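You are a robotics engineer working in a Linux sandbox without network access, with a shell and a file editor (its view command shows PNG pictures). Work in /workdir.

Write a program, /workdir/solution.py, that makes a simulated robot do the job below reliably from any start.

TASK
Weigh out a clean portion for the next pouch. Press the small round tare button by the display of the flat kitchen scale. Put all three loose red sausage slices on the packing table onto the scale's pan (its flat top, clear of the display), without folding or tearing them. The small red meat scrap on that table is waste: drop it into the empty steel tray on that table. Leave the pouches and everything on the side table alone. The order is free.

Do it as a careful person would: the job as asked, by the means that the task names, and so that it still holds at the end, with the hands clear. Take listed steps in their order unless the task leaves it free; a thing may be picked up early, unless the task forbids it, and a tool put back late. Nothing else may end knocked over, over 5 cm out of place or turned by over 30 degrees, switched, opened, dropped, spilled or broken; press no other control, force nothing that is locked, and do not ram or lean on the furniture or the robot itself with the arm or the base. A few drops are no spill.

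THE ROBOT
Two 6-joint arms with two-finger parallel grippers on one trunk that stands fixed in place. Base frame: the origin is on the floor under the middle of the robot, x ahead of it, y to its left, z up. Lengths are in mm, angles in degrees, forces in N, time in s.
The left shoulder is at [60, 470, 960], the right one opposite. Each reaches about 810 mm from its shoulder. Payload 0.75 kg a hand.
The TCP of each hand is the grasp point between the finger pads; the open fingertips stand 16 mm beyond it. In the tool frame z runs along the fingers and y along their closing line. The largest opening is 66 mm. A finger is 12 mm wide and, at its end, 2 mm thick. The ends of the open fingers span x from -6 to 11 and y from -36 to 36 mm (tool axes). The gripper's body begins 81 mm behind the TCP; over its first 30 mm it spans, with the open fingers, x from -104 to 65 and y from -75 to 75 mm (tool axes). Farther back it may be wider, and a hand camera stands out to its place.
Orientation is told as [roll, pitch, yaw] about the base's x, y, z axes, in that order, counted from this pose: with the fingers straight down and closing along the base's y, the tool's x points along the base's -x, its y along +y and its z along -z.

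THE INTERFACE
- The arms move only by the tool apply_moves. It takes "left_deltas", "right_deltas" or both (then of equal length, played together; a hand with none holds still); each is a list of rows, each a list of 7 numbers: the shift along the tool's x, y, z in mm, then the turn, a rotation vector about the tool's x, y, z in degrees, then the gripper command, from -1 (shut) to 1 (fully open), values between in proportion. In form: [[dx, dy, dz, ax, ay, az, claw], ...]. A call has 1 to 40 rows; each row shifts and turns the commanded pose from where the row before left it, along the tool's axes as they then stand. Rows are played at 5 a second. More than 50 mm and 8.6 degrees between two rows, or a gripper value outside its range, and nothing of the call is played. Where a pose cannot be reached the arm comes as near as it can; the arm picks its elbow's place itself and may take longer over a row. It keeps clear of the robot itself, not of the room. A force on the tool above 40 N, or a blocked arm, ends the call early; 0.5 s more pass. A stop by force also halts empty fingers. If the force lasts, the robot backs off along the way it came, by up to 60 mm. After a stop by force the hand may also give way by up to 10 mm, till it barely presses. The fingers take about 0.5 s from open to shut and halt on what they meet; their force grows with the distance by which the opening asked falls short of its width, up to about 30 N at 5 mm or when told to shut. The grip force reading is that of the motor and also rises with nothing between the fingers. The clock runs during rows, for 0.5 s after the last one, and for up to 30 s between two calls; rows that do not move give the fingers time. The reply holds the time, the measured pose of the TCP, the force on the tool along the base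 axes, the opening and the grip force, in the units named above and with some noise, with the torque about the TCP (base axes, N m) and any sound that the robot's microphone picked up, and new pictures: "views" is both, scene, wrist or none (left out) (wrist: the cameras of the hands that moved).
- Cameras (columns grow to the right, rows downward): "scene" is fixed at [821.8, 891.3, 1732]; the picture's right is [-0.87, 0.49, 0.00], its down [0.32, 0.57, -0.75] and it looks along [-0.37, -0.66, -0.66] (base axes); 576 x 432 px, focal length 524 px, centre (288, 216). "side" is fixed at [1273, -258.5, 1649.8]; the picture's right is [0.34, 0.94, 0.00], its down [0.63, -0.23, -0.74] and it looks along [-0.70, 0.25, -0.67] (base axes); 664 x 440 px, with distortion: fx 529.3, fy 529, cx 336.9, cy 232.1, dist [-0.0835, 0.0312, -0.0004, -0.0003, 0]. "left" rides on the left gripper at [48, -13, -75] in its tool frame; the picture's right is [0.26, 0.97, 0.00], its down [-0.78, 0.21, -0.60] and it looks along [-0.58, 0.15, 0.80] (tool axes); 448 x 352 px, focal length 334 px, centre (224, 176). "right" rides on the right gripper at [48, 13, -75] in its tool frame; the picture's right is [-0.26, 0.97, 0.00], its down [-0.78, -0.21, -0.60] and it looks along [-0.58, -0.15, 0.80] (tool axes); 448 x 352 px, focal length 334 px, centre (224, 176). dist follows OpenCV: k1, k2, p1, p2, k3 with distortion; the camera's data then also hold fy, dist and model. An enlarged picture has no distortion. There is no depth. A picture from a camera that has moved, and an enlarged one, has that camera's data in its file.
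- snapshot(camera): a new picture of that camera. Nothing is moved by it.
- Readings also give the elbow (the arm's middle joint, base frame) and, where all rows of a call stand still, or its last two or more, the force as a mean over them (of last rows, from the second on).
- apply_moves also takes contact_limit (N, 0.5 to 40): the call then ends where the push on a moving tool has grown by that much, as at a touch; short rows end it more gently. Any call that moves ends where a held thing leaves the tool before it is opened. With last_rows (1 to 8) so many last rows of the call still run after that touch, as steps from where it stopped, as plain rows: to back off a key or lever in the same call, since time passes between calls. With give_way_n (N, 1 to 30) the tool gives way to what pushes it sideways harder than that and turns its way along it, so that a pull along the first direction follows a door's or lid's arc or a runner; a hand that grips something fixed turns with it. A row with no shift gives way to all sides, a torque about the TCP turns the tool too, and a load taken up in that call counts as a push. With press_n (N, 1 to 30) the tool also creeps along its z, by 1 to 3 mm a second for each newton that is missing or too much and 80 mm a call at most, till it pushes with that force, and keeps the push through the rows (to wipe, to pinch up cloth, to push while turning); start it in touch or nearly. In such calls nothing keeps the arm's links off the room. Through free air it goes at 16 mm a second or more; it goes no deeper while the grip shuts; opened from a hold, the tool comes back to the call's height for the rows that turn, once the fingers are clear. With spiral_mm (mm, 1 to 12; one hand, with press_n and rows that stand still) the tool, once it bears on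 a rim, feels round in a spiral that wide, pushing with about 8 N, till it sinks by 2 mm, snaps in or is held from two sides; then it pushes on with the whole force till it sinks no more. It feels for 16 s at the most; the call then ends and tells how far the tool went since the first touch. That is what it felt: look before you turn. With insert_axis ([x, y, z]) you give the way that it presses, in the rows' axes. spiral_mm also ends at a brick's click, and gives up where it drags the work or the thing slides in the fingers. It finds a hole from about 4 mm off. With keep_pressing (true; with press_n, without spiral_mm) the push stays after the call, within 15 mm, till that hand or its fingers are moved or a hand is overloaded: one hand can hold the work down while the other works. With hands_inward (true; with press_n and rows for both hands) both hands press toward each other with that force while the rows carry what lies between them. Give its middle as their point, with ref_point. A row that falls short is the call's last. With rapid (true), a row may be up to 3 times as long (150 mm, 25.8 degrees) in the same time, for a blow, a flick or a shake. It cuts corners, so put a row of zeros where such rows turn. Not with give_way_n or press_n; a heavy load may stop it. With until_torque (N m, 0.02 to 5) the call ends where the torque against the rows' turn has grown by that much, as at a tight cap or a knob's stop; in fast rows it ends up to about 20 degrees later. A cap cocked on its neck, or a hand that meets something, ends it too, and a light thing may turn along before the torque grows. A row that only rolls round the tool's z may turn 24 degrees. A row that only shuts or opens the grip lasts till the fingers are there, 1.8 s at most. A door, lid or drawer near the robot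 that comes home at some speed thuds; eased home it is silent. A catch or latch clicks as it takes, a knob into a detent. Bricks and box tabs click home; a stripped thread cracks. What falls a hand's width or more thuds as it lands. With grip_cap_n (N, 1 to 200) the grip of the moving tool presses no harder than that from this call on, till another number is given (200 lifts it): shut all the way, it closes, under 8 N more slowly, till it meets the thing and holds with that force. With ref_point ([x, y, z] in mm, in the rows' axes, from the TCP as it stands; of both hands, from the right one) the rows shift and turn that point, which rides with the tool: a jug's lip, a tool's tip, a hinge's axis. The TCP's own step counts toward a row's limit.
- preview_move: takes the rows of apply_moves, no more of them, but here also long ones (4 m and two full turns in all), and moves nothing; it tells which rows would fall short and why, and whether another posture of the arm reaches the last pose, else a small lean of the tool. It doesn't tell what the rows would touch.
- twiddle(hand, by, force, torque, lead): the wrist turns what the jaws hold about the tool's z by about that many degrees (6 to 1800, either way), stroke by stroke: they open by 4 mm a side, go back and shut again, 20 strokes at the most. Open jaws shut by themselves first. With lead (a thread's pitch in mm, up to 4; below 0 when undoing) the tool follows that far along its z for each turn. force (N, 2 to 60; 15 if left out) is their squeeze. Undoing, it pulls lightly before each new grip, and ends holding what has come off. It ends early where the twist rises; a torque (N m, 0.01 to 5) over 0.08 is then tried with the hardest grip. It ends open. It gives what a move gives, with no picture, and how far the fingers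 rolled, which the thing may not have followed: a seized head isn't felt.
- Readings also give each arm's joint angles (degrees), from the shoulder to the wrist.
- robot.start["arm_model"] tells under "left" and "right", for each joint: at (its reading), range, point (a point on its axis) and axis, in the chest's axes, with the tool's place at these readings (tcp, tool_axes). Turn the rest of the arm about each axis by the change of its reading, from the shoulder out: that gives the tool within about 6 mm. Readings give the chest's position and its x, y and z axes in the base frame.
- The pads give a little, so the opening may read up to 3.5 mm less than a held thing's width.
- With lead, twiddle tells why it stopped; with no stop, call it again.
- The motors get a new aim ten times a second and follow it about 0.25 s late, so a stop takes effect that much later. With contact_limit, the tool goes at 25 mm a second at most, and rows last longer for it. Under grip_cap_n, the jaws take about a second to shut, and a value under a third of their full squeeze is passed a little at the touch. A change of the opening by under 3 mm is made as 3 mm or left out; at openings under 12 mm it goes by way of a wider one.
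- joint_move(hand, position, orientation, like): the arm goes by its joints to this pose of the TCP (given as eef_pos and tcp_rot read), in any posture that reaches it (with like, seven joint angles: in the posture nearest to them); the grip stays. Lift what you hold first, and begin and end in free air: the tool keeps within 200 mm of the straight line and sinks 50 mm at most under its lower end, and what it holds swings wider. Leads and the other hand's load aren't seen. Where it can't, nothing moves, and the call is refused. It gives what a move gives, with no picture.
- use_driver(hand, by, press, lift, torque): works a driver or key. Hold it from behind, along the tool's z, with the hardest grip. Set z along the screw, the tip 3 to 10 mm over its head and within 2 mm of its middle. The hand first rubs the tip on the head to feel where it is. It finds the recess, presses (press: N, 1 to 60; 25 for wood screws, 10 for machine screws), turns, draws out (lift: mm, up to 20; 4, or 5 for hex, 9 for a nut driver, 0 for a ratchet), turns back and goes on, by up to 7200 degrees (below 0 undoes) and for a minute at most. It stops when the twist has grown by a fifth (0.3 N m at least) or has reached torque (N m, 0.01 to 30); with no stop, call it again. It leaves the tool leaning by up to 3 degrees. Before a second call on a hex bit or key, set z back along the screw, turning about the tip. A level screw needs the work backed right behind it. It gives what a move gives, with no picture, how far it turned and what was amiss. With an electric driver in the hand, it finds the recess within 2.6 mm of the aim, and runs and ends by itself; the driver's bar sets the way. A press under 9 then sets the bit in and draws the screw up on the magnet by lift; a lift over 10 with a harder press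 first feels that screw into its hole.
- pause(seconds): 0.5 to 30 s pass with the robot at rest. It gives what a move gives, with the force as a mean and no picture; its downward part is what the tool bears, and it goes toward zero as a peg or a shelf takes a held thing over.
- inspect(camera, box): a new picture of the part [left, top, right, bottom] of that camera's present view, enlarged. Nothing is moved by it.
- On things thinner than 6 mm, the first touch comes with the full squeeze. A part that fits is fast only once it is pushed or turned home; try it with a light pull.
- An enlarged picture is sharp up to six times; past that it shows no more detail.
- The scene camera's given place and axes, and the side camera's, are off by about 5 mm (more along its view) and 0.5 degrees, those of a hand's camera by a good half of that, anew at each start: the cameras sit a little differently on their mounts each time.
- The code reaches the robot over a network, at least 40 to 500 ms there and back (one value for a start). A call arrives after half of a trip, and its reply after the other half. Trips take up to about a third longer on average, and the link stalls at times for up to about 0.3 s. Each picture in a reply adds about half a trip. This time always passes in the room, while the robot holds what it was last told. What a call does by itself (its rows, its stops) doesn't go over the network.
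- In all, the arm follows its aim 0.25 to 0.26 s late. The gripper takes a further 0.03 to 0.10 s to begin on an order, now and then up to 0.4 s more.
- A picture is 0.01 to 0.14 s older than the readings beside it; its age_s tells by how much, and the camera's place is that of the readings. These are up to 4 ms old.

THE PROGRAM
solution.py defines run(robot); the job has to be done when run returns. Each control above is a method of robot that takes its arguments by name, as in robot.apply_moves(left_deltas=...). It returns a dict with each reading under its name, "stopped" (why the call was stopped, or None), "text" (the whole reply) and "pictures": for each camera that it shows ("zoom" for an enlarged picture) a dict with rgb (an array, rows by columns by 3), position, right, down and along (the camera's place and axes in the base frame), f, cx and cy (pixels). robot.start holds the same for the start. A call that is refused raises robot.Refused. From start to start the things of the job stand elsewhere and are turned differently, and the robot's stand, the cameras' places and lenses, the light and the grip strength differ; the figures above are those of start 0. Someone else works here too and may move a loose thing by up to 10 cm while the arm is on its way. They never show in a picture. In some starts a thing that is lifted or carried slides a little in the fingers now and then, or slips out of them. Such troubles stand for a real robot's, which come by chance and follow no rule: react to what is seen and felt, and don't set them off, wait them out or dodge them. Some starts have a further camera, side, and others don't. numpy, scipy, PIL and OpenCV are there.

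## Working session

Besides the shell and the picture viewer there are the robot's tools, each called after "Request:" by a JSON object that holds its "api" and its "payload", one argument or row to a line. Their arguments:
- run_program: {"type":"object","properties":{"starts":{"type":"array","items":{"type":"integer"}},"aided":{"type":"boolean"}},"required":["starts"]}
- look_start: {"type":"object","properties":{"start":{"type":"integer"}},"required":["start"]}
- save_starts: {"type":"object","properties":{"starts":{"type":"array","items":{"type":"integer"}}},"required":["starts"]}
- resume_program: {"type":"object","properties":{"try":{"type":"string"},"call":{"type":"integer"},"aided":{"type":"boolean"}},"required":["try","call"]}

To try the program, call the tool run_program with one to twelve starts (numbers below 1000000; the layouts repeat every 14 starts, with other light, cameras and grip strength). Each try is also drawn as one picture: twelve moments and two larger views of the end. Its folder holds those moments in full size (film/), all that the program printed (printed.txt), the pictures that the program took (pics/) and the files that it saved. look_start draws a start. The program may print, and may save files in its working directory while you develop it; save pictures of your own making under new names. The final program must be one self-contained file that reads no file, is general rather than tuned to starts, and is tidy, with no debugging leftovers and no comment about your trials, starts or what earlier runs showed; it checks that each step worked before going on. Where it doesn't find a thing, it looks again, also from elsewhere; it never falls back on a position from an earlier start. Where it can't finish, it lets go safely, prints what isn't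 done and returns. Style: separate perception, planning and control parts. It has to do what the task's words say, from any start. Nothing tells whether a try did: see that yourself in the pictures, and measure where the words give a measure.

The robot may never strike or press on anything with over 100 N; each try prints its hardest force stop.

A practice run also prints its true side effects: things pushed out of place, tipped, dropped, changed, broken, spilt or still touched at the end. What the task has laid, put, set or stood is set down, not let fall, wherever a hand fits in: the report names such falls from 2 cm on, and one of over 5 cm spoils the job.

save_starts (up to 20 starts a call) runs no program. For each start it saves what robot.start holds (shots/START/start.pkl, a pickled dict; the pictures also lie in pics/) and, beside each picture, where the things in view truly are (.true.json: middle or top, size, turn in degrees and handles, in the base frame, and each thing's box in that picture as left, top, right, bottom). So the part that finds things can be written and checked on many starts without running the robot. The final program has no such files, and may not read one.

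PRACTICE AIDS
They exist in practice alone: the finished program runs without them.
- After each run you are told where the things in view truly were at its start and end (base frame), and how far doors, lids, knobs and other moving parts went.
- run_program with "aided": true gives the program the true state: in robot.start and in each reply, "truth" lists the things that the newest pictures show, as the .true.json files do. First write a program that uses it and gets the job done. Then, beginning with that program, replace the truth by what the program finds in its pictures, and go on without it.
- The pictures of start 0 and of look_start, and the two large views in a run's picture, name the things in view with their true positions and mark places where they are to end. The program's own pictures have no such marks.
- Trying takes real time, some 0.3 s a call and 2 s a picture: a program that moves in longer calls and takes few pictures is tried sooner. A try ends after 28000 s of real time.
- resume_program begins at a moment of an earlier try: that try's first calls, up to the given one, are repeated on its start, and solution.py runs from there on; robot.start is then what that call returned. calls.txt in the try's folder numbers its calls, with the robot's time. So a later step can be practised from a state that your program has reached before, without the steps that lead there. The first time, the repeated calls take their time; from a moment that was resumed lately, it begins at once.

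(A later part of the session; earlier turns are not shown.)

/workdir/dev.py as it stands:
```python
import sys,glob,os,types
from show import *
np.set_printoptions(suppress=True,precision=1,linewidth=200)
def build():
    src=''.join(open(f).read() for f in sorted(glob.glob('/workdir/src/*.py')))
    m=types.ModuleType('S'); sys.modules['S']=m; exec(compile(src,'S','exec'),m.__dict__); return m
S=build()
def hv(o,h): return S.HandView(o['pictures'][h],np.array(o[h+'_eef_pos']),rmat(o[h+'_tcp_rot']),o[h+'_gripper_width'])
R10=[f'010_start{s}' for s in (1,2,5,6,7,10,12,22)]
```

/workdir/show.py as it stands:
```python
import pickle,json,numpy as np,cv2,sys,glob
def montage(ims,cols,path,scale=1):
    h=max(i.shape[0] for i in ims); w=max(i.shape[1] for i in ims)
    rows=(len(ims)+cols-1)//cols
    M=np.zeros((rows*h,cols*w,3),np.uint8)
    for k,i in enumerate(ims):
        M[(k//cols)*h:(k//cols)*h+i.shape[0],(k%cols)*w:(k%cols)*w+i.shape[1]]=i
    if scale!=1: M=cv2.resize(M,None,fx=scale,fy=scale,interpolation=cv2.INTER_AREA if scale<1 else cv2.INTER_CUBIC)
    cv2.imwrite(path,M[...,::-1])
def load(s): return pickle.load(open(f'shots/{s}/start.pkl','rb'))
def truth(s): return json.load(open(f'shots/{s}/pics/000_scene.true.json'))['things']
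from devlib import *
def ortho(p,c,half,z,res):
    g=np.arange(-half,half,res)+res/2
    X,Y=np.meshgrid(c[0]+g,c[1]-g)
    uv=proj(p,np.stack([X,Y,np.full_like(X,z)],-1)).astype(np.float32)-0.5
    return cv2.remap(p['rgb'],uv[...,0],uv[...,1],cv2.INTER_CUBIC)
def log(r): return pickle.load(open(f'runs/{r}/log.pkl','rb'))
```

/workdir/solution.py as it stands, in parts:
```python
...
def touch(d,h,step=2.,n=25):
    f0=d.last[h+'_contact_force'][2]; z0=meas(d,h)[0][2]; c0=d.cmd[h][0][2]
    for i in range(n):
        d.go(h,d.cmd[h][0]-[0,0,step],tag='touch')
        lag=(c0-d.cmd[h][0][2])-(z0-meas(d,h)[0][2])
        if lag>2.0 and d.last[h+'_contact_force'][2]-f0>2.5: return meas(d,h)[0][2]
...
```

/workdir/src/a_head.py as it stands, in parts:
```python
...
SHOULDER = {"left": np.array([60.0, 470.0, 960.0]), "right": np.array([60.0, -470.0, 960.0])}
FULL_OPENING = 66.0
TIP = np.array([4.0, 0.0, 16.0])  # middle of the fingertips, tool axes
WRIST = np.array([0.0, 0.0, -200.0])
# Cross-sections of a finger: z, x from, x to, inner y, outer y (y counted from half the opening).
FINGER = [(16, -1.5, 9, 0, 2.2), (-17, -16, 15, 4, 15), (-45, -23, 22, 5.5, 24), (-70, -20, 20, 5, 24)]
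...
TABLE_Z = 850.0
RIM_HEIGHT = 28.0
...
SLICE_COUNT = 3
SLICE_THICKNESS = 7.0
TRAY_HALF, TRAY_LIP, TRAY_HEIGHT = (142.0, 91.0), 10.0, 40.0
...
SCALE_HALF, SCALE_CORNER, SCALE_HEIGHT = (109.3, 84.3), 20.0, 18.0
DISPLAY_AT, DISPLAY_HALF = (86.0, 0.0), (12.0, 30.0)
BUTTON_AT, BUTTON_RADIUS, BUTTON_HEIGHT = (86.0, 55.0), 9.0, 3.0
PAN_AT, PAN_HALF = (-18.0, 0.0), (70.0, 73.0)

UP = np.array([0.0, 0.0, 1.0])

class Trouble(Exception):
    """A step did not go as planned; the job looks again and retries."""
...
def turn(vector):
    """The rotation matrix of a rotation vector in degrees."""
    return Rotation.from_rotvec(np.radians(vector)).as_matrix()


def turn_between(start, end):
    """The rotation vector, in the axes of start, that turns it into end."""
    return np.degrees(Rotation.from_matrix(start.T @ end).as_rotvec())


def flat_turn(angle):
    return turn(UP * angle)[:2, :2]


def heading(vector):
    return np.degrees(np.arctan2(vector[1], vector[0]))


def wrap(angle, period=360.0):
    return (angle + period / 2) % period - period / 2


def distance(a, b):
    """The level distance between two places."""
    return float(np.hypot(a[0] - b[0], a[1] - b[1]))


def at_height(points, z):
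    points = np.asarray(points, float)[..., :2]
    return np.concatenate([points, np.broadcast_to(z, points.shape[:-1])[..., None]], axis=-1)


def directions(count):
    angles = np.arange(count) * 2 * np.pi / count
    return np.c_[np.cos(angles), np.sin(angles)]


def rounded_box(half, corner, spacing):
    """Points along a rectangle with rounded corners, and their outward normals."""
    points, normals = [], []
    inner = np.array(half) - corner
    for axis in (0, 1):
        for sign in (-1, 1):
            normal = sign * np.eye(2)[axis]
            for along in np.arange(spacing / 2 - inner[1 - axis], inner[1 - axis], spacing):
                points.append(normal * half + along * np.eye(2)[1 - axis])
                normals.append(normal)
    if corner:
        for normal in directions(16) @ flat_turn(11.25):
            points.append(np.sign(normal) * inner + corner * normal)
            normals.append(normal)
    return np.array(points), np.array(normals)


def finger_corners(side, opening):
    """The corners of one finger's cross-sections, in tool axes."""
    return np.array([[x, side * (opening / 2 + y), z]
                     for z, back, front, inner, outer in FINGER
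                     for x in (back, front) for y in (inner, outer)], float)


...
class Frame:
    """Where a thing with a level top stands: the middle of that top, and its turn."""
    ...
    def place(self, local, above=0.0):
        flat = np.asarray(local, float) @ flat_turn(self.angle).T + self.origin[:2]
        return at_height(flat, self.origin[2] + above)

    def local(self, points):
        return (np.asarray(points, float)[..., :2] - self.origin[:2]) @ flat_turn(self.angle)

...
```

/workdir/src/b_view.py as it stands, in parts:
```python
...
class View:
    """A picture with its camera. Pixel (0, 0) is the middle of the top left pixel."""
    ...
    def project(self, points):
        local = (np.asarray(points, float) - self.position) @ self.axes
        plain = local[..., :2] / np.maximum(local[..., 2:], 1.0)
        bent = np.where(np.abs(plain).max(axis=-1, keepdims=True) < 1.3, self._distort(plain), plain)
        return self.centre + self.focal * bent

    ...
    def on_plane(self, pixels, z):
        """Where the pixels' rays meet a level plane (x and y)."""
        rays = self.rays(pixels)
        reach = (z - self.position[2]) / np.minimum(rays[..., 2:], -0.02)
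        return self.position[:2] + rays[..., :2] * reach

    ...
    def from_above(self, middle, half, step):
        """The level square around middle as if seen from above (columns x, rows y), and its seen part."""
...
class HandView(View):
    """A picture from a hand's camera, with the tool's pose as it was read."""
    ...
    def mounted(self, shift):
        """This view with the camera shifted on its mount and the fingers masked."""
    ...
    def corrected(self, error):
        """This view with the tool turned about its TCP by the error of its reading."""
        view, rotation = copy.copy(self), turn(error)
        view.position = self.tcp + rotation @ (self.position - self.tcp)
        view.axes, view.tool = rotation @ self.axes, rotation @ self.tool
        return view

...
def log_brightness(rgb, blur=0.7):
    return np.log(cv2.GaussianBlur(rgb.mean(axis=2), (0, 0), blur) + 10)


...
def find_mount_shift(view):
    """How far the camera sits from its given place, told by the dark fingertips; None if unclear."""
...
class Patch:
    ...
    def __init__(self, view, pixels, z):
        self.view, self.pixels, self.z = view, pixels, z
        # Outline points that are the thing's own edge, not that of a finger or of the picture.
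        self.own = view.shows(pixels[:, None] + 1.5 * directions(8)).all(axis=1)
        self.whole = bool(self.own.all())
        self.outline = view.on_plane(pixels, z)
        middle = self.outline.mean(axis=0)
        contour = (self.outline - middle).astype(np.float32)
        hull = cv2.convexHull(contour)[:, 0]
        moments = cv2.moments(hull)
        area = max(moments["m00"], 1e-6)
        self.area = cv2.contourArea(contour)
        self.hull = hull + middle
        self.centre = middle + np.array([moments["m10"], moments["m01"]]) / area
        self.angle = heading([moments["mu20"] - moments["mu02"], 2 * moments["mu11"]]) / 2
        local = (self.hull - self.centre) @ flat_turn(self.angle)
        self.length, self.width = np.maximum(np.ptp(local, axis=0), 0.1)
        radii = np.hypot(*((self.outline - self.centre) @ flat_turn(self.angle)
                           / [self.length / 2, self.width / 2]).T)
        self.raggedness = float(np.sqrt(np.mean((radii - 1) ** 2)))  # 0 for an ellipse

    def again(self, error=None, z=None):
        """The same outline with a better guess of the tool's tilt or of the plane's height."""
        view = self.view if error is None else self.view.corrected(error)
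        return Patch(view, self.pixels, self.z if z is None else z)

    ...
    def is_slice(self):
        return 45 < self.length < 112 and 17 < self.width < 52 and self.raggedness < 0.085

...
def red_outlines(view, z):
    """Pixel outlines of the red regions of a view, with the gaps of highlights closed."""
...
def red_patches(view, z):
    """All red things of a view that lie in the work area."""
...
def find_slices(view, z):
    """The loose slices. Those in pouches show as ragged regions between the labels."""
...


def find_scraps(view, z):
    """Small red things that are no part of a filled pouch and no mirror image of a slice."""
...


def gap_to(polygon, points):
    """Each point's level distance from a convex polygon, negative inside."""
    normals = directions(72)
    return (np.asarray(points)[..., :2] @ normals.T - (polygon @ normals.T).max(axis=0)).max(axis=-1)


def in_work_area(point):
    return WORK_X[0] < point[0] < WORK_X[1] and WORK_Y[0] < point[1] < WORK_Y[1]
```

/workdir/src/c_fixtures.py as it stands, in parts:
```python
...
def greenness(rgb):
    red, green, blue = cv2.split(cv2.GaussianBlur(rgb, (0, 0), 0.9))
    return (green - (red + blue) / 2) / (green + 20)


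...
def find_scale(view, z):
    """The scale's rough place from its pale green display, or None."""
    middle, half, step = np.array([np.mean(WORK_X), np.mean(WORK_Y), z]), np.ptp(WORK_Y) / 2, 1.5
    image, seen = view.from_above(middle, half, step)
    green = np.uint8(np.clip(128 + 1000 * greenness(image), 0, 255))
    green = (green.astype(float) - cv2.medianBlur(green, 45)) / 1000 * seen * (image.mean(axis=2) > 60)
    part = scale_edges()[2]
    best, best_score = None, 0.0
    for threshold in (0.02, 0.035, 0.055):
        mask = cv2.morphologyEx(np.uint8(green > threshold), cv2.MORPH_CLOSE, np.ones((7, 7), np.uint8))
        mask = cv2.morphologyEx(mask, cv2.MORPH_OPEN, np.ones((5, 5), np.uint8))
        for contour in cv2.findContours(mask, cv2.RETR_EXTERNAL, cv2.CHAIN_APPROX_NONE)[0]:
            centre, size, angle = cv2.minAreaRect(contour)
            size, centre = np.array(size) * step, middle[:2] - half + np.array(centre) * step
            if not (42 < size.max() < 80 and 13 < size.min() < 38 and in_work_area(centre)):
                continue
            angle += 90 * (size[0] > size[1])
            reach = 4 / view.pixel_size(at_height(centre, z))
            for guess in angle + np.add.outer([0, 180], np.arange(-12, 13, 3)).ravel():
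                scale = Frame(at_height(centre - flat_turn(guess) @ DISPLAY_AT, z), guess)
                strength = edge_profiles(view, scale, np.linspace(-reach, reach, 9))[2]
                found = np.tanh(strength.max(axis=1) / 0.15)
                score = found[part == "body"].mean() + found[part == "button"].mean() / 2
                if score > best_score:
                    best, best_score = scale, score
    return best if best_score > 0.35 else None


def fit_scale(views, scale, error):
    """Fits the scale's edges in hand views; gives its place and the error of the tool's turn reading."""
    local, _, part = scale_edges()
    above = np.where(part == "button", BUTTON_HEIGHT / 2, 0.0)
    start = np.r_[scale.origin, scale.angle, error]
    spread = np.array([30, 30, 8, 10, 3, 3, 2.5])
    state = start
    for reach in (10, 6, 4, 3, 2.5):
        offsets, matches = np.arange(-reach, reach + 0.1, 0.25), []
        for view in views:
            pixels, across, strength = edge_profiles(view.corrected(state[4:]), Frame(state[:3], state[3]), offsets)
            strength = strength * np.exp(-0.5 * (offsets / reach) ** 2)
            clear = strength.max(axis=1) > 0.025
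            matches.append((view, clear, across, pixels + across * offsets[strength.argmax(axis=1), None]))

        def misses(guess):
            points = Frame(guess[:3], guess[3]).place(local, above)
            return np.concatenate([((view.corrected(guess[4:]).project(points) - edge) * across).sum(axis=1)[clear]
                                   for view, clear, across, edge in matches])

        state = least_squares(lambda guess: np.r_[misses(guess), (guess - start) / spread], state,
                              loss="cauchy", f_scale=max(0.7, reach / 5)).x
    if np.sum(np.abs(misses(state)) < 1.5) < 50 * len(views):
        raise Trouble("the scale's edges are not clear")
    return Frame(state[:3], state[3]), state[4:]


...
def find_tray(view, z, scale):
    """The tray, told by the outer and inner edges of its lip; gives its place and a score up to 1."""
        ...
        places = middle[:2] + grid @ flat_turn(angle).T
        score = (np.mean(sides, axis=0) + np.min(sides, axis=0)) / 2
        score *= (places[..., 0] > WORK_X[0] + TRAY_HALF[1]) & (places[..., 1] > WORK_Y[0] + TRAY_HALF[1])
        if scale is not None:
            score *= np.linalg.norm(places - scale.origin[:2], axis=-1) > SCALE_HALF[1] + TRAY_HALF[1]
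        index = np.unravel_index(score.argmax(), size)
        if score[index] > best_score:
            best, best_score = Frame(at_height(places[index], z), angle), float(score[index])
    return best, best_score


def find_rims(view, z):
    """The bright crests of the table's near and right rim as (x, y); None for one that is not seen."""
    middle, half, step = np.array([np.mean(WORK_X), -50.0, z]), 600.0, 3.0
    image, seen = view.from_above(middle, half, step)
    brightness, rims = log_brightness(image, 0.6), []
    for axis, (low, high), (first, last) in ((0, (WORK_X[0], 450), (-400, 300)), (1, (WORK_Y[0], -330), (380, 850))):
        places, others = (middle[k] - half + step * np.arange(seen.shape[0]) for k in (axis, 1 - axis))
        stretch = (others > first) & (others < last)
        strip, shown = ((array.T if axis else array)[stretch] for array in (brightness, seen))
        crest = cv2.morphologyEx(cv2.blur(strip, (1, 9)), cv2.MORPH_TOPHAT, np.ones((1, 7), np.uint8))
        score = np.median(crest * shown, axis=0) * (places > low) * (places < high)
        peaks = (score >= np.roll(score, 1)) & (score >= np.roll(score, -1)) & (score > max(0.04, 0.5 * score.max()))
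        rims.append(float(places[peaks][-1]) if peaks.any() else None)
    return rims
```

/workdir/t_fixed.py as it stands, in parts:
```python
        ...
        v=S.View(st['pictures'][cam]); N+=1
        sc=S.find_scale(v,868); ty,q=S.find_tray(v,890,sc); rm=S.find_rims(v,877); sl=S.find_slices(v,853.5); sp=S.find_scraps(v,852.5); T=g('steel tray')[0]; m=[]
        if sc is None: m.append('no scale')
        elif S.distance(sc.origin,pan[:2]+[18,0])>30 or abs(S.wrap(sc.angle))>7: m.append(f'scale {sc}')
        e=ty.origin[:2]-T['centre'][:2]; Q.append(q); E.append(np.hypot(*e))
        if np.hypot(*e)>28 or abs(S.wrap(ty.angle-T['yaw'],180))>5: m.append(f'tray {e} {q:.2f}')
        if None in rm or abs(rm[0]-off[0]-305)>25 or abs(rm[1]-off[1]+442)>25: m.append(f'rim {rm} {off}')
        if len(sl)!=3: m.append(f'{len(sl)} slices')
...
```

View /workdir/v/a.png

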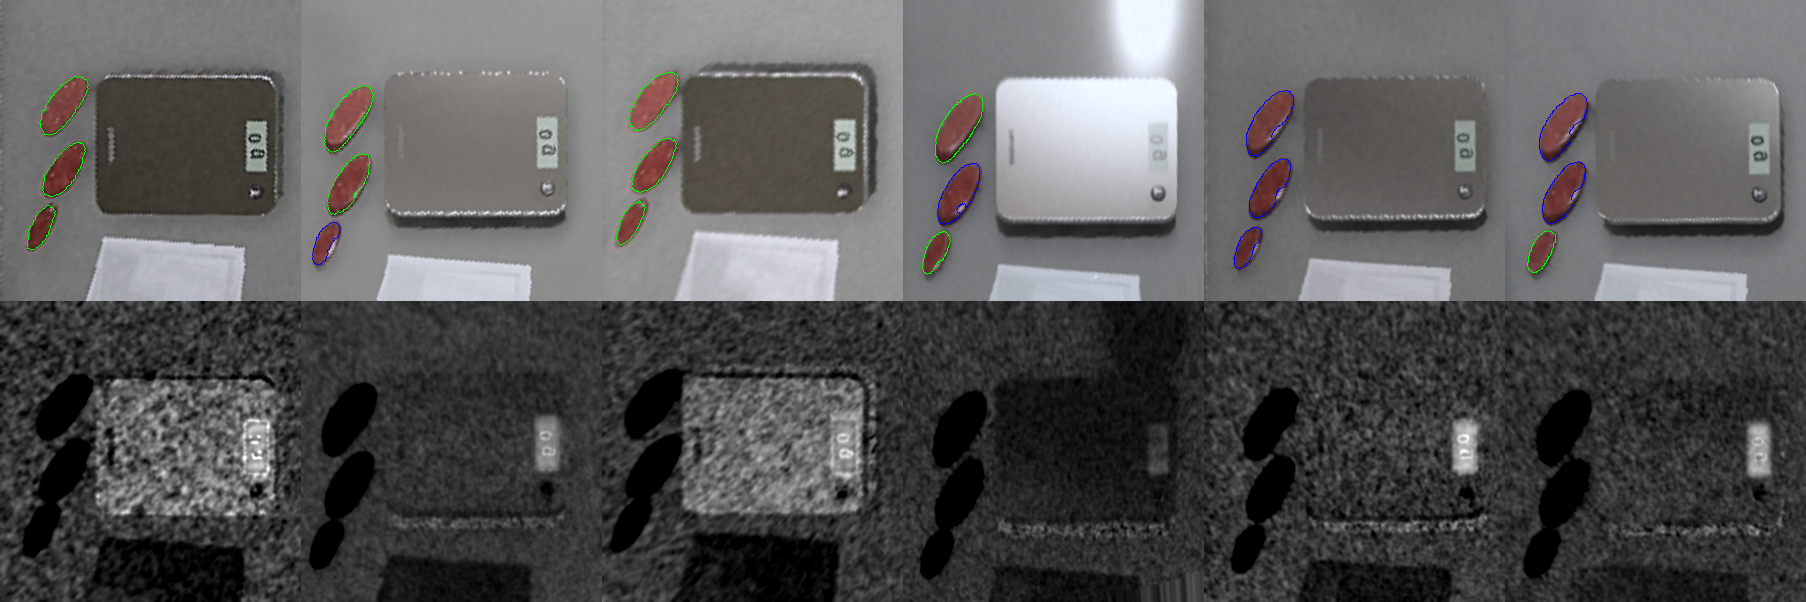

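```bash
cd /workdir && python3 - <<'E'
s=open('src/c_fixtures.py').read()
s=s.replace("return (green - (red + blue) / 2) / (green + 20)","return (green - 0.7 * red - 0.3 * blue) / 170")
s=s.replace("score = found[part == \"body\"].mean() + found[part == \"button\"].mean() / 2","score = np.mean([found[part == name].mean() for name in (\"body\", \"display\", \"button\")])")
s=s.replace("return best if best_score > 0.35 else None","return best, best_score")
a=s.index("def find_rims")
s=s[:a]+'''def find_rims(view, near):
    """The table's near and right rim beside a place, each as the outline of a wall behind its bright crest."""
    half, step, rims = 180.0, 1.5, []
    image, seen = view.from_above(near, half, step)
    brightness, size = log_brightness(image), seen.shape
    offsets = step * np.arange(size[0]) - half
    for square in (0, 90):
        best, best_score = None, 0.55
        for angle in square + np.arange(-8.0, 9.0):
            warp = cv2.getRotationMatrix2D((half / step, half / step), angle, 1.0)
            shown = cv2.erode(cv2.warpAffine(np.uint8(seen), warp, size), np.ones((1, 7), np.uint8))
            crest = cv2.morphologyEx(cv2.warpAffine(brightness, warp, size), cv2.MORPH_TOPHAT, np.ones((1, 7), np.uint8))
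            score = (np.tanh(np.maximum(crest - 0.04, 0) / 0.12) * shown).sum(axis=0)
            score *= (offsets < 5) * (offsets > -110) / np.maximum(shown.sum(axis=0), 170 / step)
            if score.max() > best_score:
                best_score = score.max()
                crest_at = offsets[np.flatnonzero(score > 0.85 * best_score)[-1]]
                best = Frame(near, angle).place([[crest_at + x, y] for x in (-40, 2) for y in (-400, 400)])
        if best is not None:
            rims.append(best[:, :2])
    return rims


'''
open('src/c_fixtures.py','w').write(s)
s=open('src/b_view.py').read()
s=s.replace('''        radii = np.hypot(*((self.outline - self.centre) @ flat_turn(self.angle)
                           / [self.length / 2, self.width / 2]).T)
        self.raggedness = float(np.sqrt(np.mean((radii - 1) ** 2)))  # 0 for an ellipse
''','''        self.solidity = self.area / area
        reach = (local / [self.length / 2, self.width / 2] @ directions(24).T).max(axis=0)
        self.raggedness = float(np.sqrt(np.mean((reach - 1) ** 2)))  # 0 for an ellipse
''').replace("and self.raggedness < 0.085","and self.raggedness < 0.065 and self.solidity > 0.84")
open('src/b_view.py','w').write(s)
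s=open('t_fixed.py').read()
s=s.replace("sc=S.find_scale(v,868);","sc,qs=S.find_scale(v,868); QS.append(qs);").replace("rm=S.find_rims(v,877);","").replace("N=0;","N=0;QS=[];").replace("f'scale {sc}'","f'scale {sc.origin} {qs:.2f}'")
s='\n'.join(l for l in s.split('\n') if 'None in rm' not in l)+"print(np.sort(QS)[:12]*100)\n"
open('t_fixed.py','w').write(s)
E
python3 t_fixed.py; cat > /tmp/a.py <<'E'
import sys; sys.path.insert(0,'/workdir')
from dev import *
rows=[]
def add(kind,v,T,tol,name):
    sl=[np.array(t['centre']) for t in T if t['name']=='loose sausage slice']
    for p in S.red_patches(v,853.5):
        if p.whole and 45<p.length<112 and 17<p.width<52: rows.append((any(S.distance(p.centre,c)<tol for c in sl),p.raggedness*100,p.solidity*100,p.length,p.width,*p.centre,kind))
for s in range(34):
    st=load(s); T=sum([json.load(open(f))['things'] for f in glob.glob(f'shots/{s}/pics/*.true.json')],[])
    for cam in('scene','side'): add('fixed',S.View(st['pictures'][cam]),T,40,f'{s}{cam}')
for r in R10:
    L=log(r); T=sum([o.get('truth',[]) for t,k,o in L],[]); g=lambda n:[t for t in T if t['name']==n][0]
    pan=np.array(g('kitchen scale pan')['top'])+[18,0,0]; msg=r[4:]
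    for h in('left','right'):
        sh=[a for a in (S.find_mount_shift(hv(o,h)) for t,k,o in L[:8] if h in o.get('pictures',{})) if a is not None][0]
        for i,(t,k,o) in enumerate(L[1:]):
            if h in o.get('pictures',{}):
                v=hv(o,h).mounted(sh); add('hand',v,T,50,f'{r}:{i+1}{t}')
                if h=='right' and t in('tray','sweep'):
                    ty,q=S.find_tray(v,890,None); msg+=f" {t}{ty.origin[:2]-g('steel tray')['centre'][:2]}{q:.2f}"
                    for p in S.find_scraps(v,852.5): msg+=f" rims{[round(S.gap_to(w,[p.centre])[0]) for w in S.find_rims(v,np.r_[p.centre,878])]}"
                if h=='left' and t in('scale','button','sweep'):
                    sc,q=S.find_scale(v,868); msg+=f" {t[:2]}{'-' if sc is None else round(S.distance(sc.origin,pan))}/{q:.2f}"
    print(msg,g('sausage scrap')['centre'])
A=np.array([r[1:3] for r in rows if r[0]]); print(len(A),np.percentile(A[:,0],[50,90,97,100]),np.percentile(A[:,1],[0,3,10,50]))
O=sorted([r for r in rows if not r[0]],key=lambda r:r[1]); print(len(O))
for r in O[:8]: print(np.array(r[1:7]),r[7])
E
python3 /tmp/a.py
```

```text
2 side 2 slices
3 side 4 slices false scrap [array([672.5, 687.8])]
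10 side no scale
12 scene tray [-0.9 35.7] 0.92
13 scene tray [ 23.1 -16.2] 0.97
20 scene 4 slices
24 side 4 slices
25 side 5 slices
31 side 2 slices
68 [79.2 87.9 96.4] [ 9.4 17.4 35.7]
[ 0.  51.6 56.9 60.8 62.8 64.3 64.4 65.9 66.5 67.7 67.8 67.9]
start1 sw52/0.75 sc36/0.70 bu18/0.70 bu6/0.65 bu27/0.32 sweep[-39.1   6.5]0.46 tray[-19.9  12.1]0.34 sweep[-74.9 -37.3]0.57 rims[1] [322.0, -227.0, 852.0]
start2 sw28/0.80 sc18/0.77 bu14/0.68 bu8/0.65 bu3/0.57 sweep[ 4.6 -8.2]0.52 rims[4] tray[  6.2 -15.9]0.52 sweep[-11.4 -19.2]0.80 [324.0, -162.0, 852.0]
start5 sw26/0.82 sc15/0.79 bu10/0.70 bu8/0.66 bu3/0.59 sweep[-20.5  -8.1]0.47 rims[40] tray[-0.6 -0.8]0.55 sweep[-11.   -5.9]0.62 [348.0, -263.0, 852.0]
start6 sw18/0.74 sc11/0.74 bu9/0.71 bu6/0.69 bu4/0.58 sweep[  9.2 -25.3]0.23 rims[17] tray[ -2.7 -44. ]0.52 sweep[  6.4 -29.8]0.85 [338.0, -146.0, 852.0]
start7 sw28/0.72 sc18/0.73 bu9/0.70 bu2/0.64 bu22/0.33 sweep[-17.2 -28.8]0.34 rims[100] tray[ -1.2 -18.8]0.55 sweep[-19.2 -37.2]0.80 [409.0, -196.0, 852.0]
start10 sw29/0.80 sc18/0.78 bu16/0.68 bu9/0.67 bu6/0.61 sweep[-17.  -8.]0.35 rims[59, 98] tray[16.6 -2.8]0.82 sweep[  5.1 -12.5]0.68 rims[60, 89] [379.0, -289.0, 852.0]
start12 sw21/0.83 sc15/0.83 bu14/0.72 bu12/0.68 bu8/0.59 sweep[-32.3 -46.1]0.30 rims[99] tray[-1.1  1. ]0.50 sweep[-16.7  -8.9]0.85 rims[30] [343.0, -333.0, 852.0]
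start22 sw29/0.83 sc21/0.80 bu21/0.68 bu19/0.64 bu26/0.33 sweep[-43.6 -45.1]0.35 rims[18] tray[-23.   -5.4]0.32 sweep[-38.7 -15.4]0.74 [334.0, -157.0, 852.0]
228 [2.7 4.3 5.6 7.4] [92.1 94.1 95.7 97.3]
106
[  4.2  87.5  64.6  28.2 677.2 630.4] fixed
[  5.6  84.7  57.1  18.8 457.7  -3.5] hand
[  5.6  87.8  61.   26.2 679.2 635.9] fixed
[  5.7  92.   45.8  23.  722.7 680.9] fixed
[  5.9  85.1  59.3  20.5 454.2  16.8] hand
[  6.1  85.5  56.8  20.  451.9   5.7] hand
[  6.1  86.8  61.5  26.  739.  678.1] fixed
[  6.2  83.8  58.8  20.9 460.5  20.9] hand
```

```bash
cd /workdir && sed -i 's/45 < self.length < 112 and 17 < self.width < 52 and self.raggedness < 0.065 and self.solidity > 0.84/48 < self.length < 112 and 18 < self.width < 52 and self.raggedness < 0.06 and self.solidity > 0.91/' src/b_view.py && cat > /tmp/a.py <<'E'
import sys; sys.path.insert(0,'/workdir')
from dev import *
ims=[]
for r,tag,n in(('010_start6','sweep',0),('010_start2','sweep',0),('010_start10','sweep',1),('008_start11','desc_right',0)):
    o=[o for t,k,o in log(r) if t==tag and 'right' in o.get('pictures',{})][n]; v=hv(o,'right').mounted(np.zeros(3))
    p=S.find_scraps(v,852.5)[0]; c=np.r_[p.centre,878]; im,seen=v.from_above(c,100,.45); im=np.clip(im,0,255).astype(np.uint8).copy()
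    for w in S.find_rims(v,c): cv2.polylines(im,[((w[[0,1,3,2]]-c[:2]+100)/.45).astype(np.int32)],True,(0,255,0))
    cv2.circle(im,(222,222),4,(255,255,0)); ims.append(im); print(v.position,p.centre)
montage(ims,4,'v/a.png',1)
E
python3 /tmp/a.py
```

```text
[ 266.3 -263.4 1176.3] [ 348.2 -156.5]
[ 266.3 -264.1 1175.9] [ 328.  -183.2]
[ 225.2 -363.6 1172.3] [ 388.1 -299.9]
[ 309.4 -334.6 1088.1] [ 377.9 -274.6]
```

View /workdir/v/a.png

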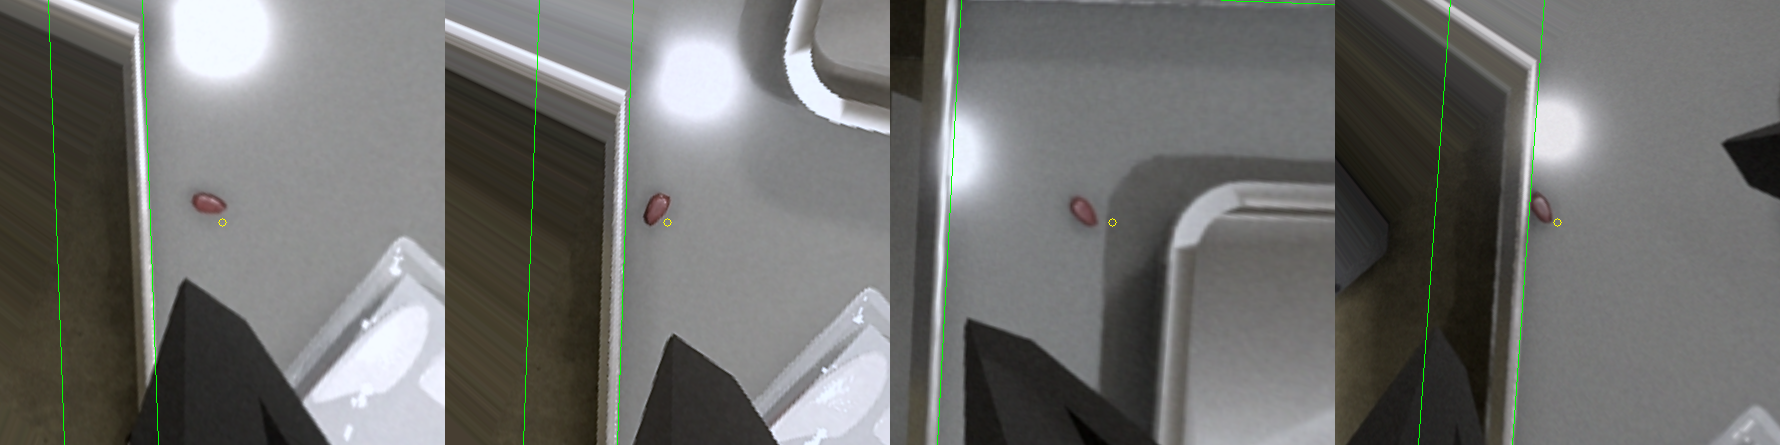

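```bash
cd /workdir && python3 - <<'E'
s=open('src/b_view.py').read()
a=s.index("def gap_to("); b=s.index("def in_work_area")
s=s[:a]+s[b:]
open('src/b_view.py','w').write(s)
s=open('src/a_head.py').read()
s=s.replace('''def rounded_box(''','''def gap_to(polygon, points):
    """Each point's level distance from the convex hull of polygon, negative inside."""
    hull = cv2.convexHull(np.float32(polygon)[:, :2].copy())[:, 0]
    sides = (np.roll(hull, -1, axis=0) - hull) @ flat_turn(90)
    normals = np.vstack([directions(24), sides / np.maximum(np.linalg.norm(sides, axis=1, keepdims=True), 1e-9)])
    return (np.asarray(points)[..., :2] @ normals.T - (hull @ normals.T).max(axis=0)).max(axis=-1)


def rounded_box(''')
s=s.replace('''WRIST = np.array([0.0, 0.0, -200.0])
''','''TIP_HALF_WIDTH = 5.0
WRIST = np.array([0.0, 0.0, -200.0])
ARM_LINK = 303.0
EASY_REACH = 540.0  # shoulder to wrist; farther out, joint friction reads as a large force
CAMERA = {"left": np.array([48.0, -13.0, -75.0]), "right": np.array([48.0, 13.0, -75.0])}
BODY = np.array([[x, y, -81.0] for x in (-104, 65) for y in (-75, 75)] + [[60, y, -63] for y in (-25, 25)])
''')
open('src/a_head.py','w').write(s)
E
cat > src/d_track.py <<'E'
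def fit_tilt(sightings, error):
    """The error of the tool's turn reading that makes a thing stand still over several hand views."""
    pixels = [patch.view.project(at_height(patch.centre, patch.z)) for patch in sightings]

    def drift(change):
        places = np.array([patch.view.corrected(change).on_plane(pixel, patch.z)
                           for patch, pixel in zip(sightings, pixels)])
        return (places - places.mean(axis=0)).ravel()

    change = least_squares(lambda change: np.r_[drift(change) / 0.5, change / 2.5], np.zeros(3)).x
    if np.abs(drift(change)).max() > 4 or np.linalg.norm(error + change) > 12:
        raise Trouble("the thing did not lie still")
    return change


def shift_between(known, seen):
    """How far a partly hidden outline lies from where the whole of it was; None if they do not match."""
    normals = directions(48)
    reach = seen.outline @ normals.T
    usable = seen.own[reach.argmax(axis=0)]
    if usable.sum() < 14:
        return None
    normals, growth = normals[usable], (reach.max(axis=0) - (known.hull @ normals.T).max(axis=0))[usable]
    shift = np.linalg.solve(normals.T @ normals + 0.2 * np.eye(2), normals.T @ growth)
    return shift if np.abs(normals @ shift - growth).mean() < 3 else None


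def held_slope(view, length):
    """The slope of the far half of a slice between the fingertips (up is positive); None if there is none."""
    grip = view.tcp + view.tool @ TIP + UP * SLICE_THICKNESS / 2
    ahead = np.cross(view.tool[:, 1], UP)
    grip_pixel = view.project(grip)
    for pixels in red_outlines(view, grip[2]):
        if cv2.pointPolygonTest(np.float32(pixels), grip_pixel.tolist(), True) > -8:
            slopes = np.arange(-70.0, 41.0, 2.0)
            along, up = np.cos(np.radians(slopes))[:, None], np.sin(np.radians(slopes))[:, None]
            ends = view.project(grip + (along * ahead + up * UP) * length / 2 + (along * UP - up * ahead) * 2)
            forward = view.project(grip + ahead) - grip_pixel
            return float(slopes[np.abs(ends @ forward - (pixels @ forward).max()).argmin()])
    return None


E
cat > src/e_plan.py <<'E'
# ------------------------------------------------------------------------------------------------
# Planning
# ------------------------------------------------------------------------------------------------

@dataclass
class Grasp:
    yaw: float      # the heading in which the hand's camera looks; the fingers close across it
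    lean: float     # how far the fingers point that way instead of straight down
    opening: float  # on the way down

    @property
    def tool(self):
        return tool_axes(self.yaw, self.lean)


def tool_axes(yaw, lean):
    return turn(UP * yaw) @ np.diag([-1.0, 1.0, -1.0]) @ turn([0, -lean, 0])


def nearer_hand(*places):
    return min(SHOULDER, key=lambda hand: max(distance(SHOULDER[hand], place) for place in places))


def bearing(hand, place):
    return heading(np.asarray(place)[:2] - SHOULDER[hand][:2])


def outward_yaw(hand, place, axis):
    """Of the two ways along an axis, the one that points away from the shoulder."""
    return bearing(hand, place) + wrap(axis - bearing(hand, place), 180)


def within_reach(hand, tip, tool):
    """Whether the arm takes this pose with its elbow bent and its wrist short of its stop."""
    wrist = tip + tool @ (WRIST - TIP) - SHOULDER[hand]
    span = np.linalg.norm(wrist)
    if span > EASY_REACH:
        return False
    level = at_height(wrist, 0.0) / np.hypot(*wrist[:2])
    pitch = np.arcsin(wrist[2] / span) - np.arccos(span / 2 / ARM_LINK)
    forearm = np.cos(pitch) * level + np.sin(pitch) * UP
    return forearm @ tool[:, 2] > np.cos(np.radians(115))


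def least_lean(hand, tip_for, yaw, lowest=0.0):
    """The smallest lean with which the fingertips reach tip_for(tool)."""
    for lean in np.arange(lowest, 41.0, 2.5):
        tool = tool_axes(yaw, lean)
        if within_reach(hand, tip_for(tool), tool):
            return float(lean)
    raise Trouble("out of reach")


def sight_line(hand, tool, place, height):
    """Where the fingertips stand, at a height above a place, when the camera sees it between them."""
    back = tool @ (CAMERA[hand] - TIP)
    return place + back * height / back[2]


def plan_look(hand, place, height, yaw=None, lowest_lean=-12.5):
    """Fingertip place and tool axes for a view of a place, as much from above as the arm allows."""
    yaw = bearing(hand, place) if yaw is None else yaw
    tool = tool_axes(yaw, least_lean(hand, lambda tool: sight_line(hand, tool, place, height + 30), yaw, lowest_lean))
    return sight_line(hand, tool, place, height), tool


def hand_points(grasp):
    """Points on the fingers and the gripper's body, counted from the surface that the fingertips touch."""
    points = [BODY]
    for side in (-1, 1):
        corners = finger_corners(side, grasp.opening)
        points += [corners[:-4] + part * (corners[4:] - corners[:-4]) for part in np.arange(0, 1, 0.1)]
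    points = (np.vstack(points) - TIP) @ grasp.tool.T
    return points - UP * points[:, 2].min()


def clearance(points, obstacles):
    """The least gap between points (heights above the table) and obstacles (outline, height)."""
    gaps = [gap_to(outline, points[points[:, 2] < height + 3]) for outline, height in obstacles]
    return min([np.inf] + [gap.min() for gap in gaps if len(gap)])


def plan_grasp(hand, patch, floor, obstacles, needed_lean, failed):
    """The grasp that keeps fingers and view clearest of the obstacles, unlike those that failed."""
    place = at_height(patch.centre, floor)
    obstacles = [(outline, height) for outline, height in obstacles if gap_to(outline, [place])[0] < 130]
    square = outward_yaw(hand, place, patch.angle)
    skews, skew_cost = (np.arange(-90, 90, 7.5), 0.05) if patch.is_scrap else ((0, -12, 12), 0.5)
    best, best_score = None, -np.inf
    for skew in skews:
        yaw = outward_yaw(hand, place, square + skew)
        width = np.ptp(patch.hull @ flat_turn(yaw)[:, 1])
        for lean in np.arange(needed_lean if needed_lean > 0 else -20.0, 36.0, 5.0):
            tool = tool_axes(yaw, lean)
            if not all(within_reach(hand, sight_line(hand, tool, place, height), tool) for height in (0, LOOK_HEIGHT)):
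                continue
            sight = np.vstack([sight_line(hand, tool, at_height(patch.hull[::3], 0.0), h) for h in (14, 28, 40)])
            view_room = clearance(sight, [wall for wall in obstacles if wall[1] > SCALE_HEIGHT])
            for spare in (16, 9):
                grasp = Grasp(yaw, lean, min(width + spare, FULL_OPENING))
                room = clearance(hand_points(grasp) + at_height(place, 0.0), obstacles)
                score = (min(room, 14) + min(view_room, 4) + 0.4 * spare - skew_cost * abs(skew) - 0.15 * abs(lean)
                         - 0.02 * abs(yaw - bearing(hand, place))
                         - 15 * sum(abs(wrap(yaw - old.yaw)) < 20 and abs(lean - old.lean) < 8 for old in failed))
                if score > best_score:
                    best, best_score = grasp, score
    if best is None:
        raise Trouble("out of reach")
    return best


def plan_slot(scale, length, width, placed):
    """Place and axis for one more slice: side by side, filling the pan from one edge with room for the fingers."""
    ellipse = directions(24) * [length / 2, width / 2]
    others = [scale.local(patch.hull) for patch in placed]
    us, vs = np.meshgrid(np.arange(-48.0, 49.0, 4.0), np.arange(-60.0, 61.0, 1.0))
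    middles = np.c_[us.ravel(), vs.ravel()]
    best, best_score = None, -np.inf
    for angle in (0, -20, 20, -45, 45, 90):
        outlines = middles[:, None] + ellipse @ flat_turn(angle).T
        margin = (np.array(PAN_HALF) - np.abs(outlines)).min(axis=(1, 2))
        room = np.full(len(middles), np.inf)
        for other in others:
            room = np.minimum(room, gap_to(other, outlines + PAN_AT).min(axis=1) - 3)
        score = (np.minimum(np.minimum(margin, room), 11) + 3 * np.minimum(margin - 5, 0)
                 - 0.05 * middles[:, 1] - 0.1 * np.abs(middles[:, 0]) - 0.08 * abs(angle))
        if score.max() > best_score:
            best, best_score = (middles[score.argmax()] + PAN_AT, angle), score.max()
    return scale.place(best[0]), scale.angle + best[1]


def support_height(patch, scale):
    """How high above the table a slice's middle lies: on the scale, leaning on its edge or off it."""
    body = scale.place(rounded_box(SCALE_HALF, SCALE_CORNER, 40)[0])
    outside, overlap = gap_to(body, [patch.centre])[0], -gap_to(body, patch.hull).min()
    if outside < 0:
        return SCALE_HEIGHT
    if overlap < 4:
        return 0.0
    reach = outside + overlap
    return SCALE_HEIGHT * reach / (reach + outside)


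def drop_point(hand, tray):
    """A place well inside the tray, on the side toward the shoulder."""
    spare = np.array(TRAY_HALF) - 85
    return tray.place(np.clip(tray.local(SHOULDER[hand]) / 8, -spare, spare))


E
sed -i 's/^UP = np.array/# Heights of the fingertips above a thing for the pictures on the way down to it.\nLOOK_HEIGHT, MIDDLE_HEIGHT, NEAR_HEIGHT, CHECK_HEIGHT = 165.0, 110.0, 58.0, 16.0\n\nUP = np.array/' src/a_head.py
cat > src/f_control.py <<'E'
# ------------------------------------------------------------------------------------------------
# Control
# ------------------------------------------------------------------------------------------------

class Arm:
    """One soft arm. Every move is the difference between the wanted pose and the one that is read."""

    def __init__(self, robot, hand):
        self.robot, self.hand, self.reply = robot, hand, robot.start
        self.opening = FULL_OPENING
        self.error = np.zeros(3)  # from the tool's turn as read to its true turn
        self.table = TABLE_Z      # where this arm's readings put the table top
        self.mount_shifts = []
        self.sinking_forces = []  # upward force readings while sinking through free air
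        self.overshoot = 0.0      # how far the command lies below what the fingertips touch
        self.home = self.tip, self.tool
        self.view()

    def read(self, name):
        return np.array(self.reply[f"{self.hand}_{name}"], float)

    @property
    def tool_as_read(self):
        return Rotation.from_euler("xyz", self.read("tcp_rot"), degrees=True).as_matrix() @ tool_axes(0, 0)

    @property
    def tool(self):
        return turn(self.error) @ self.tool_as_read

    @property
    def tip(self):
        """The middle of the fingertips, at the height of their lower corner."""
        return self.read("eef_pos") + tip_offset(self.tool)

    @property
    def push(self):
        """The upward force beyond what the joints' friction shows when sinking freely."""
        return self.read("contact_force")[2] - np.median(self.sinking_forces[-5:] or [8.0])

    def view(self):
        """The hand's picture that came with the last reply, else a new one."""
        reply = self.reply
        if self.hand not in reply["pictures"]:
            reply = self.robot.snapshot(camera=self.hand)
            self.reply = {**self.reply, **reply}
        view = HandView(reply["pictures"][self.hand], self.read("eef_pos"), self.tool_as_read,
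                        float(self.read("gripper_width")))
        if view.opening > FULL_OPENING - 2 and len(self.mount_shifts) < 5:
            shift = find_mount_shift(view)
            self.mount_shifts += [] if shift is None else [shift]
        return view.mounted(np.median(self.mount_shifts or [np.zeros(3)], axis=0)).corrected(self.error)

    def play(self, shift, rotation, speed=30.0, rest=0, **options):
        """Shifts the TCP (base axes) and turns the tool (tool axes) along a straight path."""
        count = int(np.ceil(max(np.linalg.norm(shift) / speed, np.linalg.norm(rotation) / 6, 1)))
        claw = float(np.clip(2 * self.opening / FULL_OPENING - 1, -1, 1))
        rows = [[*(shift / count) @ self.tool_as_read @ turn(rotation * i / count), *rotation / count, claw]
                for i in range(count)] + [[0, 0, 0, 0, 0, 0, claw]] * rest
        self.reply = self.robot.apply_moves(**{f"{self.hand}_deltas": np.array(rows, float).tolist()}, **options)
        if self.reply.get("stopped"):
            raise Trouble(f"the move was stopped: {self.reply['stopped']}")
        if any("out of reach" in key for key in self.reply):
            raise Trouble("out of reach")

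    def move(self, tip, tool, speed=30.0, **options):
        self.overshoot = 0.0
        self.play(tip - tip_offset(tool) - self.read("eef_pos"), turn_between(self.tool, tool), speed, **options)

    def settle(self, tip, tool, tolerance=1.5):
        """Repeats a move until the joints' slack is taken up."""
        for _ in range(4):
            if distance(self.tip, tip) < tolerance and np.linalg.norm(turn_between(self.tool, tool)) < 1.5:
                return
            self.move(at_height(tip, min(tip[2], self.tip[2] - 0.5)), tool)

    def grip(self, opening, **options):
        self.opening = opening
        self.play(np.zeros(3), np.zeros(3), rest=1, **options)

    def shoulder_up(self, angle, drop=0.0):
        """Turns the command about the shoulder alone, which takes up that joint's slack without moving."""
        arm = self.read("eef_pos") - SHOULDER[self.hand]
        axis = np.cross(arm, UP) / np.hypot(*arm[:2])
        self.play(turn(axis * angle) @ arm - arm - UP * drop, axis * angle @ self.tool_as_read)

    def ease(self):
        """Takes the load off what the fingertips touch, so that the fingers can move."""
        self.shoulder_up(1.2, -self.overshoot)
        self.overshoot = 0.0

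    def rise(self, z, speed=30.0):
        """Straight up to a height; the arm lags, so the rest is made up for."""
        place, tool = self.tip, self.tool
        for _ in range(4):
            if self.tip[2] > z - 3:
                return
            self.move(at_height(place, z + self.overshoot), tool, speed)

    def travel(self, tip, tool, **options):
        """Goes to a pose in free air, over the things on the table, and arrives sinking."""
        if self.tip[2] < self.table + 90:
            self.rise(self.table + 120)
        self.opening = FULL_OPENING
        if np.linalg.norm(turn_between(self.tool, tool)) > 100:
            self.move(at_height(self.tip, max(self.tip[2], self.table + 140)), tool_axes(bearing(self.hand, self.tip), 5))
        self.move(tip + UP * 30, tool)
        if self.tip[2] < tip[2] + 20:
            self.move(tip + UP * 30, tool)
        self.sinking_forces = []
        self.move(tip, tool, **options)

    def sink(self, place, tool, drop):
        """One step down over a place. True if the fingertips bear on something."""
        before = self.tip
        aside = (place[:2] - before[:2]) * (self.overshoot < 2.5)
        overshoot = self.overshoot
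        self.move(at_height(before[:2] + aside, before[2] - drop), tool if overshoot < 2.5 else self.tool, speed=8.0)
        short = drop - (before[2] - self.tip[2])
        if short < 0.3 * drop and (self.push < 3.5 or len(self.sinking_forces) < 2):
            self.sinking_forces.append(self.read("contact_force")[2])
        self.overshoot = max(0.0, overshoot + short) if self.push > 2 else 0.0
        return self.push > 4.5 and self.overshoot > 1.0 or self.push > 15

    def descend(self, place, tool, expected=None):
        """Lowers the fingertips to a place, in short steps near an expected surface. True on a touch."""
        careful = -np.inf if expected is None else expected + 5
        for _ in range(40):
            left = self.tip[2] - place[2]
            if left < 1:
                return False
            if self.sink(place, tool, min(left, np.clip(self.tip[2] - careful, 2.0, 8.0))):
                return True
        raise Trouble("the arm does not come down")

    def carry(self, tip, tool):
        """Moves at a steady low height, in short legs that each make up for the arm's sag."""
        start, start_tool = self.tip, self.tool
        rotation = turn_between(start_tool, tool)
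        legs = int(np.ceil(max(distance(start, tip) / 22, np.linalg.norm(rotation) / 12, 1)))
        for part in np.arange(1, legs + 1) / legs:
            self.move(at_height(start + part * (tip - start), tip[2]), start_tool @ turn(rotation * part), speed=12.0)


def tip_offset(tool):
    return tool @ TIP - UP * TIP_HALF_WIDTH * abs(tool[2, 0])


E
cat > src/g_job.py <<'E'
# ------------------------------------------------------------------------------------------------
# The job
# ------------------------------------------------------------------------------------------------

class Job:
    def __init__(self, robot):
        self.robot = robot
        self.arms = {hand: Arm(robot, hand) for hand in SHOULDER}
        self.cameras = [name for name in robot.start["pictures"] if name not in SHOULDER]
        self.scale = self.tray = None
        self.hints = []         # where loose slices were seen last
        self.failed = []        # grasps at the present thing that met an obstacle
        self.regrips = 0        # how often the present slice did not come up level
        self.scrap_was_lifted = False

    def attempt(self, what, step, tries):
        """Runs a step until it says it is done; after trouble the hands let go and it starts afresh."""
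        for _ in range(tries):
            try:
                if step():
                    return True
            except (Trouble, self.robot.Refused) as trouble:
                print(f"{what}: {trouble}")
                for arm in self.arms.values():
                    self.let_go(arm)
        return False

    def let_go(self, arm):
        """Sets down whatever the hand may hold and raises it."""
        for _ in range(2):
            try:
                if arm.tip[2] < arm.table + 90:
                    arm.rise(arm.table + 110)
                return
            except (Trouble, self.robot.Refused):
                pass

    def rest(self, arm):
        if distance(arm.tip, arm.home[0]) > 40 or arm.tip[2] < arm.table + 120:
            arm.travel(*arm.home)
        return True

    # --- Looking ---

    def fixed_views(self):
        for camera in self.cameras:
            yield View(self.robot.snapshot(camera=camera)["pictures"][camera])

    def look(self, arm, place, height, **options):
        arm.travel(*plan_look(arm.hand, place, height, **options), views="wrist")
        return arm.view()

    def search(self, near):
        """Views of the table, one at a time: the fixed cameras, then the hands, beginning near a place."""
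        yield from self.fixed_views()
        places = [np.array([x, y, TABLE_Z]) for x in (380.0, 580.0) for y in np.arange(-350.0, 500.0, 165.0)]
        for height in (220, 170):
            for place in sorted(places, key=lambda place: distance(place, near) + place[0]):
                arm = self.arms[nearer_hand(place)]
                for other in self.arms.values():
                    if other is not arm and distance(other.tip, place) < 300:
                        self.rest(other)
                yield self.look(arm, place, height)

    def locate_scale(self):
        """Finds the scale and measures it in a view from above, which is returned with the arm."""
        z = TABLE_Z + SCALE_HEIGHT
        if self.scale is None:
            for view in self.search(near=(0, 0)):
                scale, score = find_scale(view, z)
                if score > 0.5:
                    self.scale = scale
                    break
            else:
                raise Trouble("no scale is to be seen")
        for _ in range(3):
            guess, self.scale = self.scale, None
            arm = self.arms[nearer_hand(guess.origin)]
            yaw = outward_yaw(arm.hand, guess.origin, guess.angle)
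            view = self.look(arm, guess.origin - 40 * turn(UP * yaw)[:, 0], 185, yaw=yaw, lowest_lean=0.0)
            scale, score = find_scale(view, arm.table + SCALE_HEIGHT)
            scale = scale if score > 0.45 else guess
            if distance(scale.origin, guess.origin) < 40:
                self.scale, change = fit_scale([view], scale)
                arm.error = arm.error + change
                return arm, view.corrected(change)
            self.scale = scale
        raise Trouble("the scale does not stay in view")

    def locate_tray(self, views):
        """Takes the tray's place from the clearest of some views; keeps the old one if none is clear."""
        best_score = 0.6
        for count, view in enumerate(views, 1):
            tray, score = find_tray(view, TABLE_Z + TRAY_HEIGHT, self.scale)
            if score > best_score:
                self.tray, best_score = tray, score
            if best_score > 0.93 or best_score > 0.6 and count >= len(self.cameras):
                break
        if self.tray is None:
            raise Trouble("no tray is to be seen")

    # --- Tare ---

    def tare(self):
        arm, _ = self.locate_scale()
        scale, button = self.scale, self.scale.place(BUTTON_AT, BUTTON_HEIGHT)
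        yaw = bearing(arm.hand, button)
        tool = tool_axes(yaw, least_lean(arm.hand, lambda tool: button + UP * 10, yaw, lowest=10.0))
        aim, views = (np.array(BUTTON_AT) + DISPLAY_AT) / 2, []
        for height in (130, 65):
            go = arm.move if views else arm.travel
            go(sight_line(arm.hand, tool, scale.place(aim), height), tool, views="wrist")
            views.append(arm.view())
            found, score = find_scale(views[-1], scale.origin[2])
            if score > 0.45 and distance(found.origin, scale.origin) > 40:
                self.scale = found
                raise Trouble("the scale has been moved")
            scale, change = fit_scale(views, found if len(views) == 1 and score > 0.45 else scale,
                                      None if len(views) == 1 else change)
        arm.error = arm.error + change
        button = scale.place(BUTTON_AT, BUTTON_HEIGHT)
        over = button + at_height(turn(UP * yaw)[:2, 0] * (TIP_HALF_WIDTH - 1), 0.0)
        arm.opening = 0.0
        arm.move(over + UP * 35, tool)
        arm.settle(over + UP * 30, tool)
        clicked = self.press(arm, over, tool)
        arm.rise(button[2] + 60)
        if not clicked:
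            raise Trouble("the button gave no click")
        return True

    @staticmethod
    def press(arm, button, tool):
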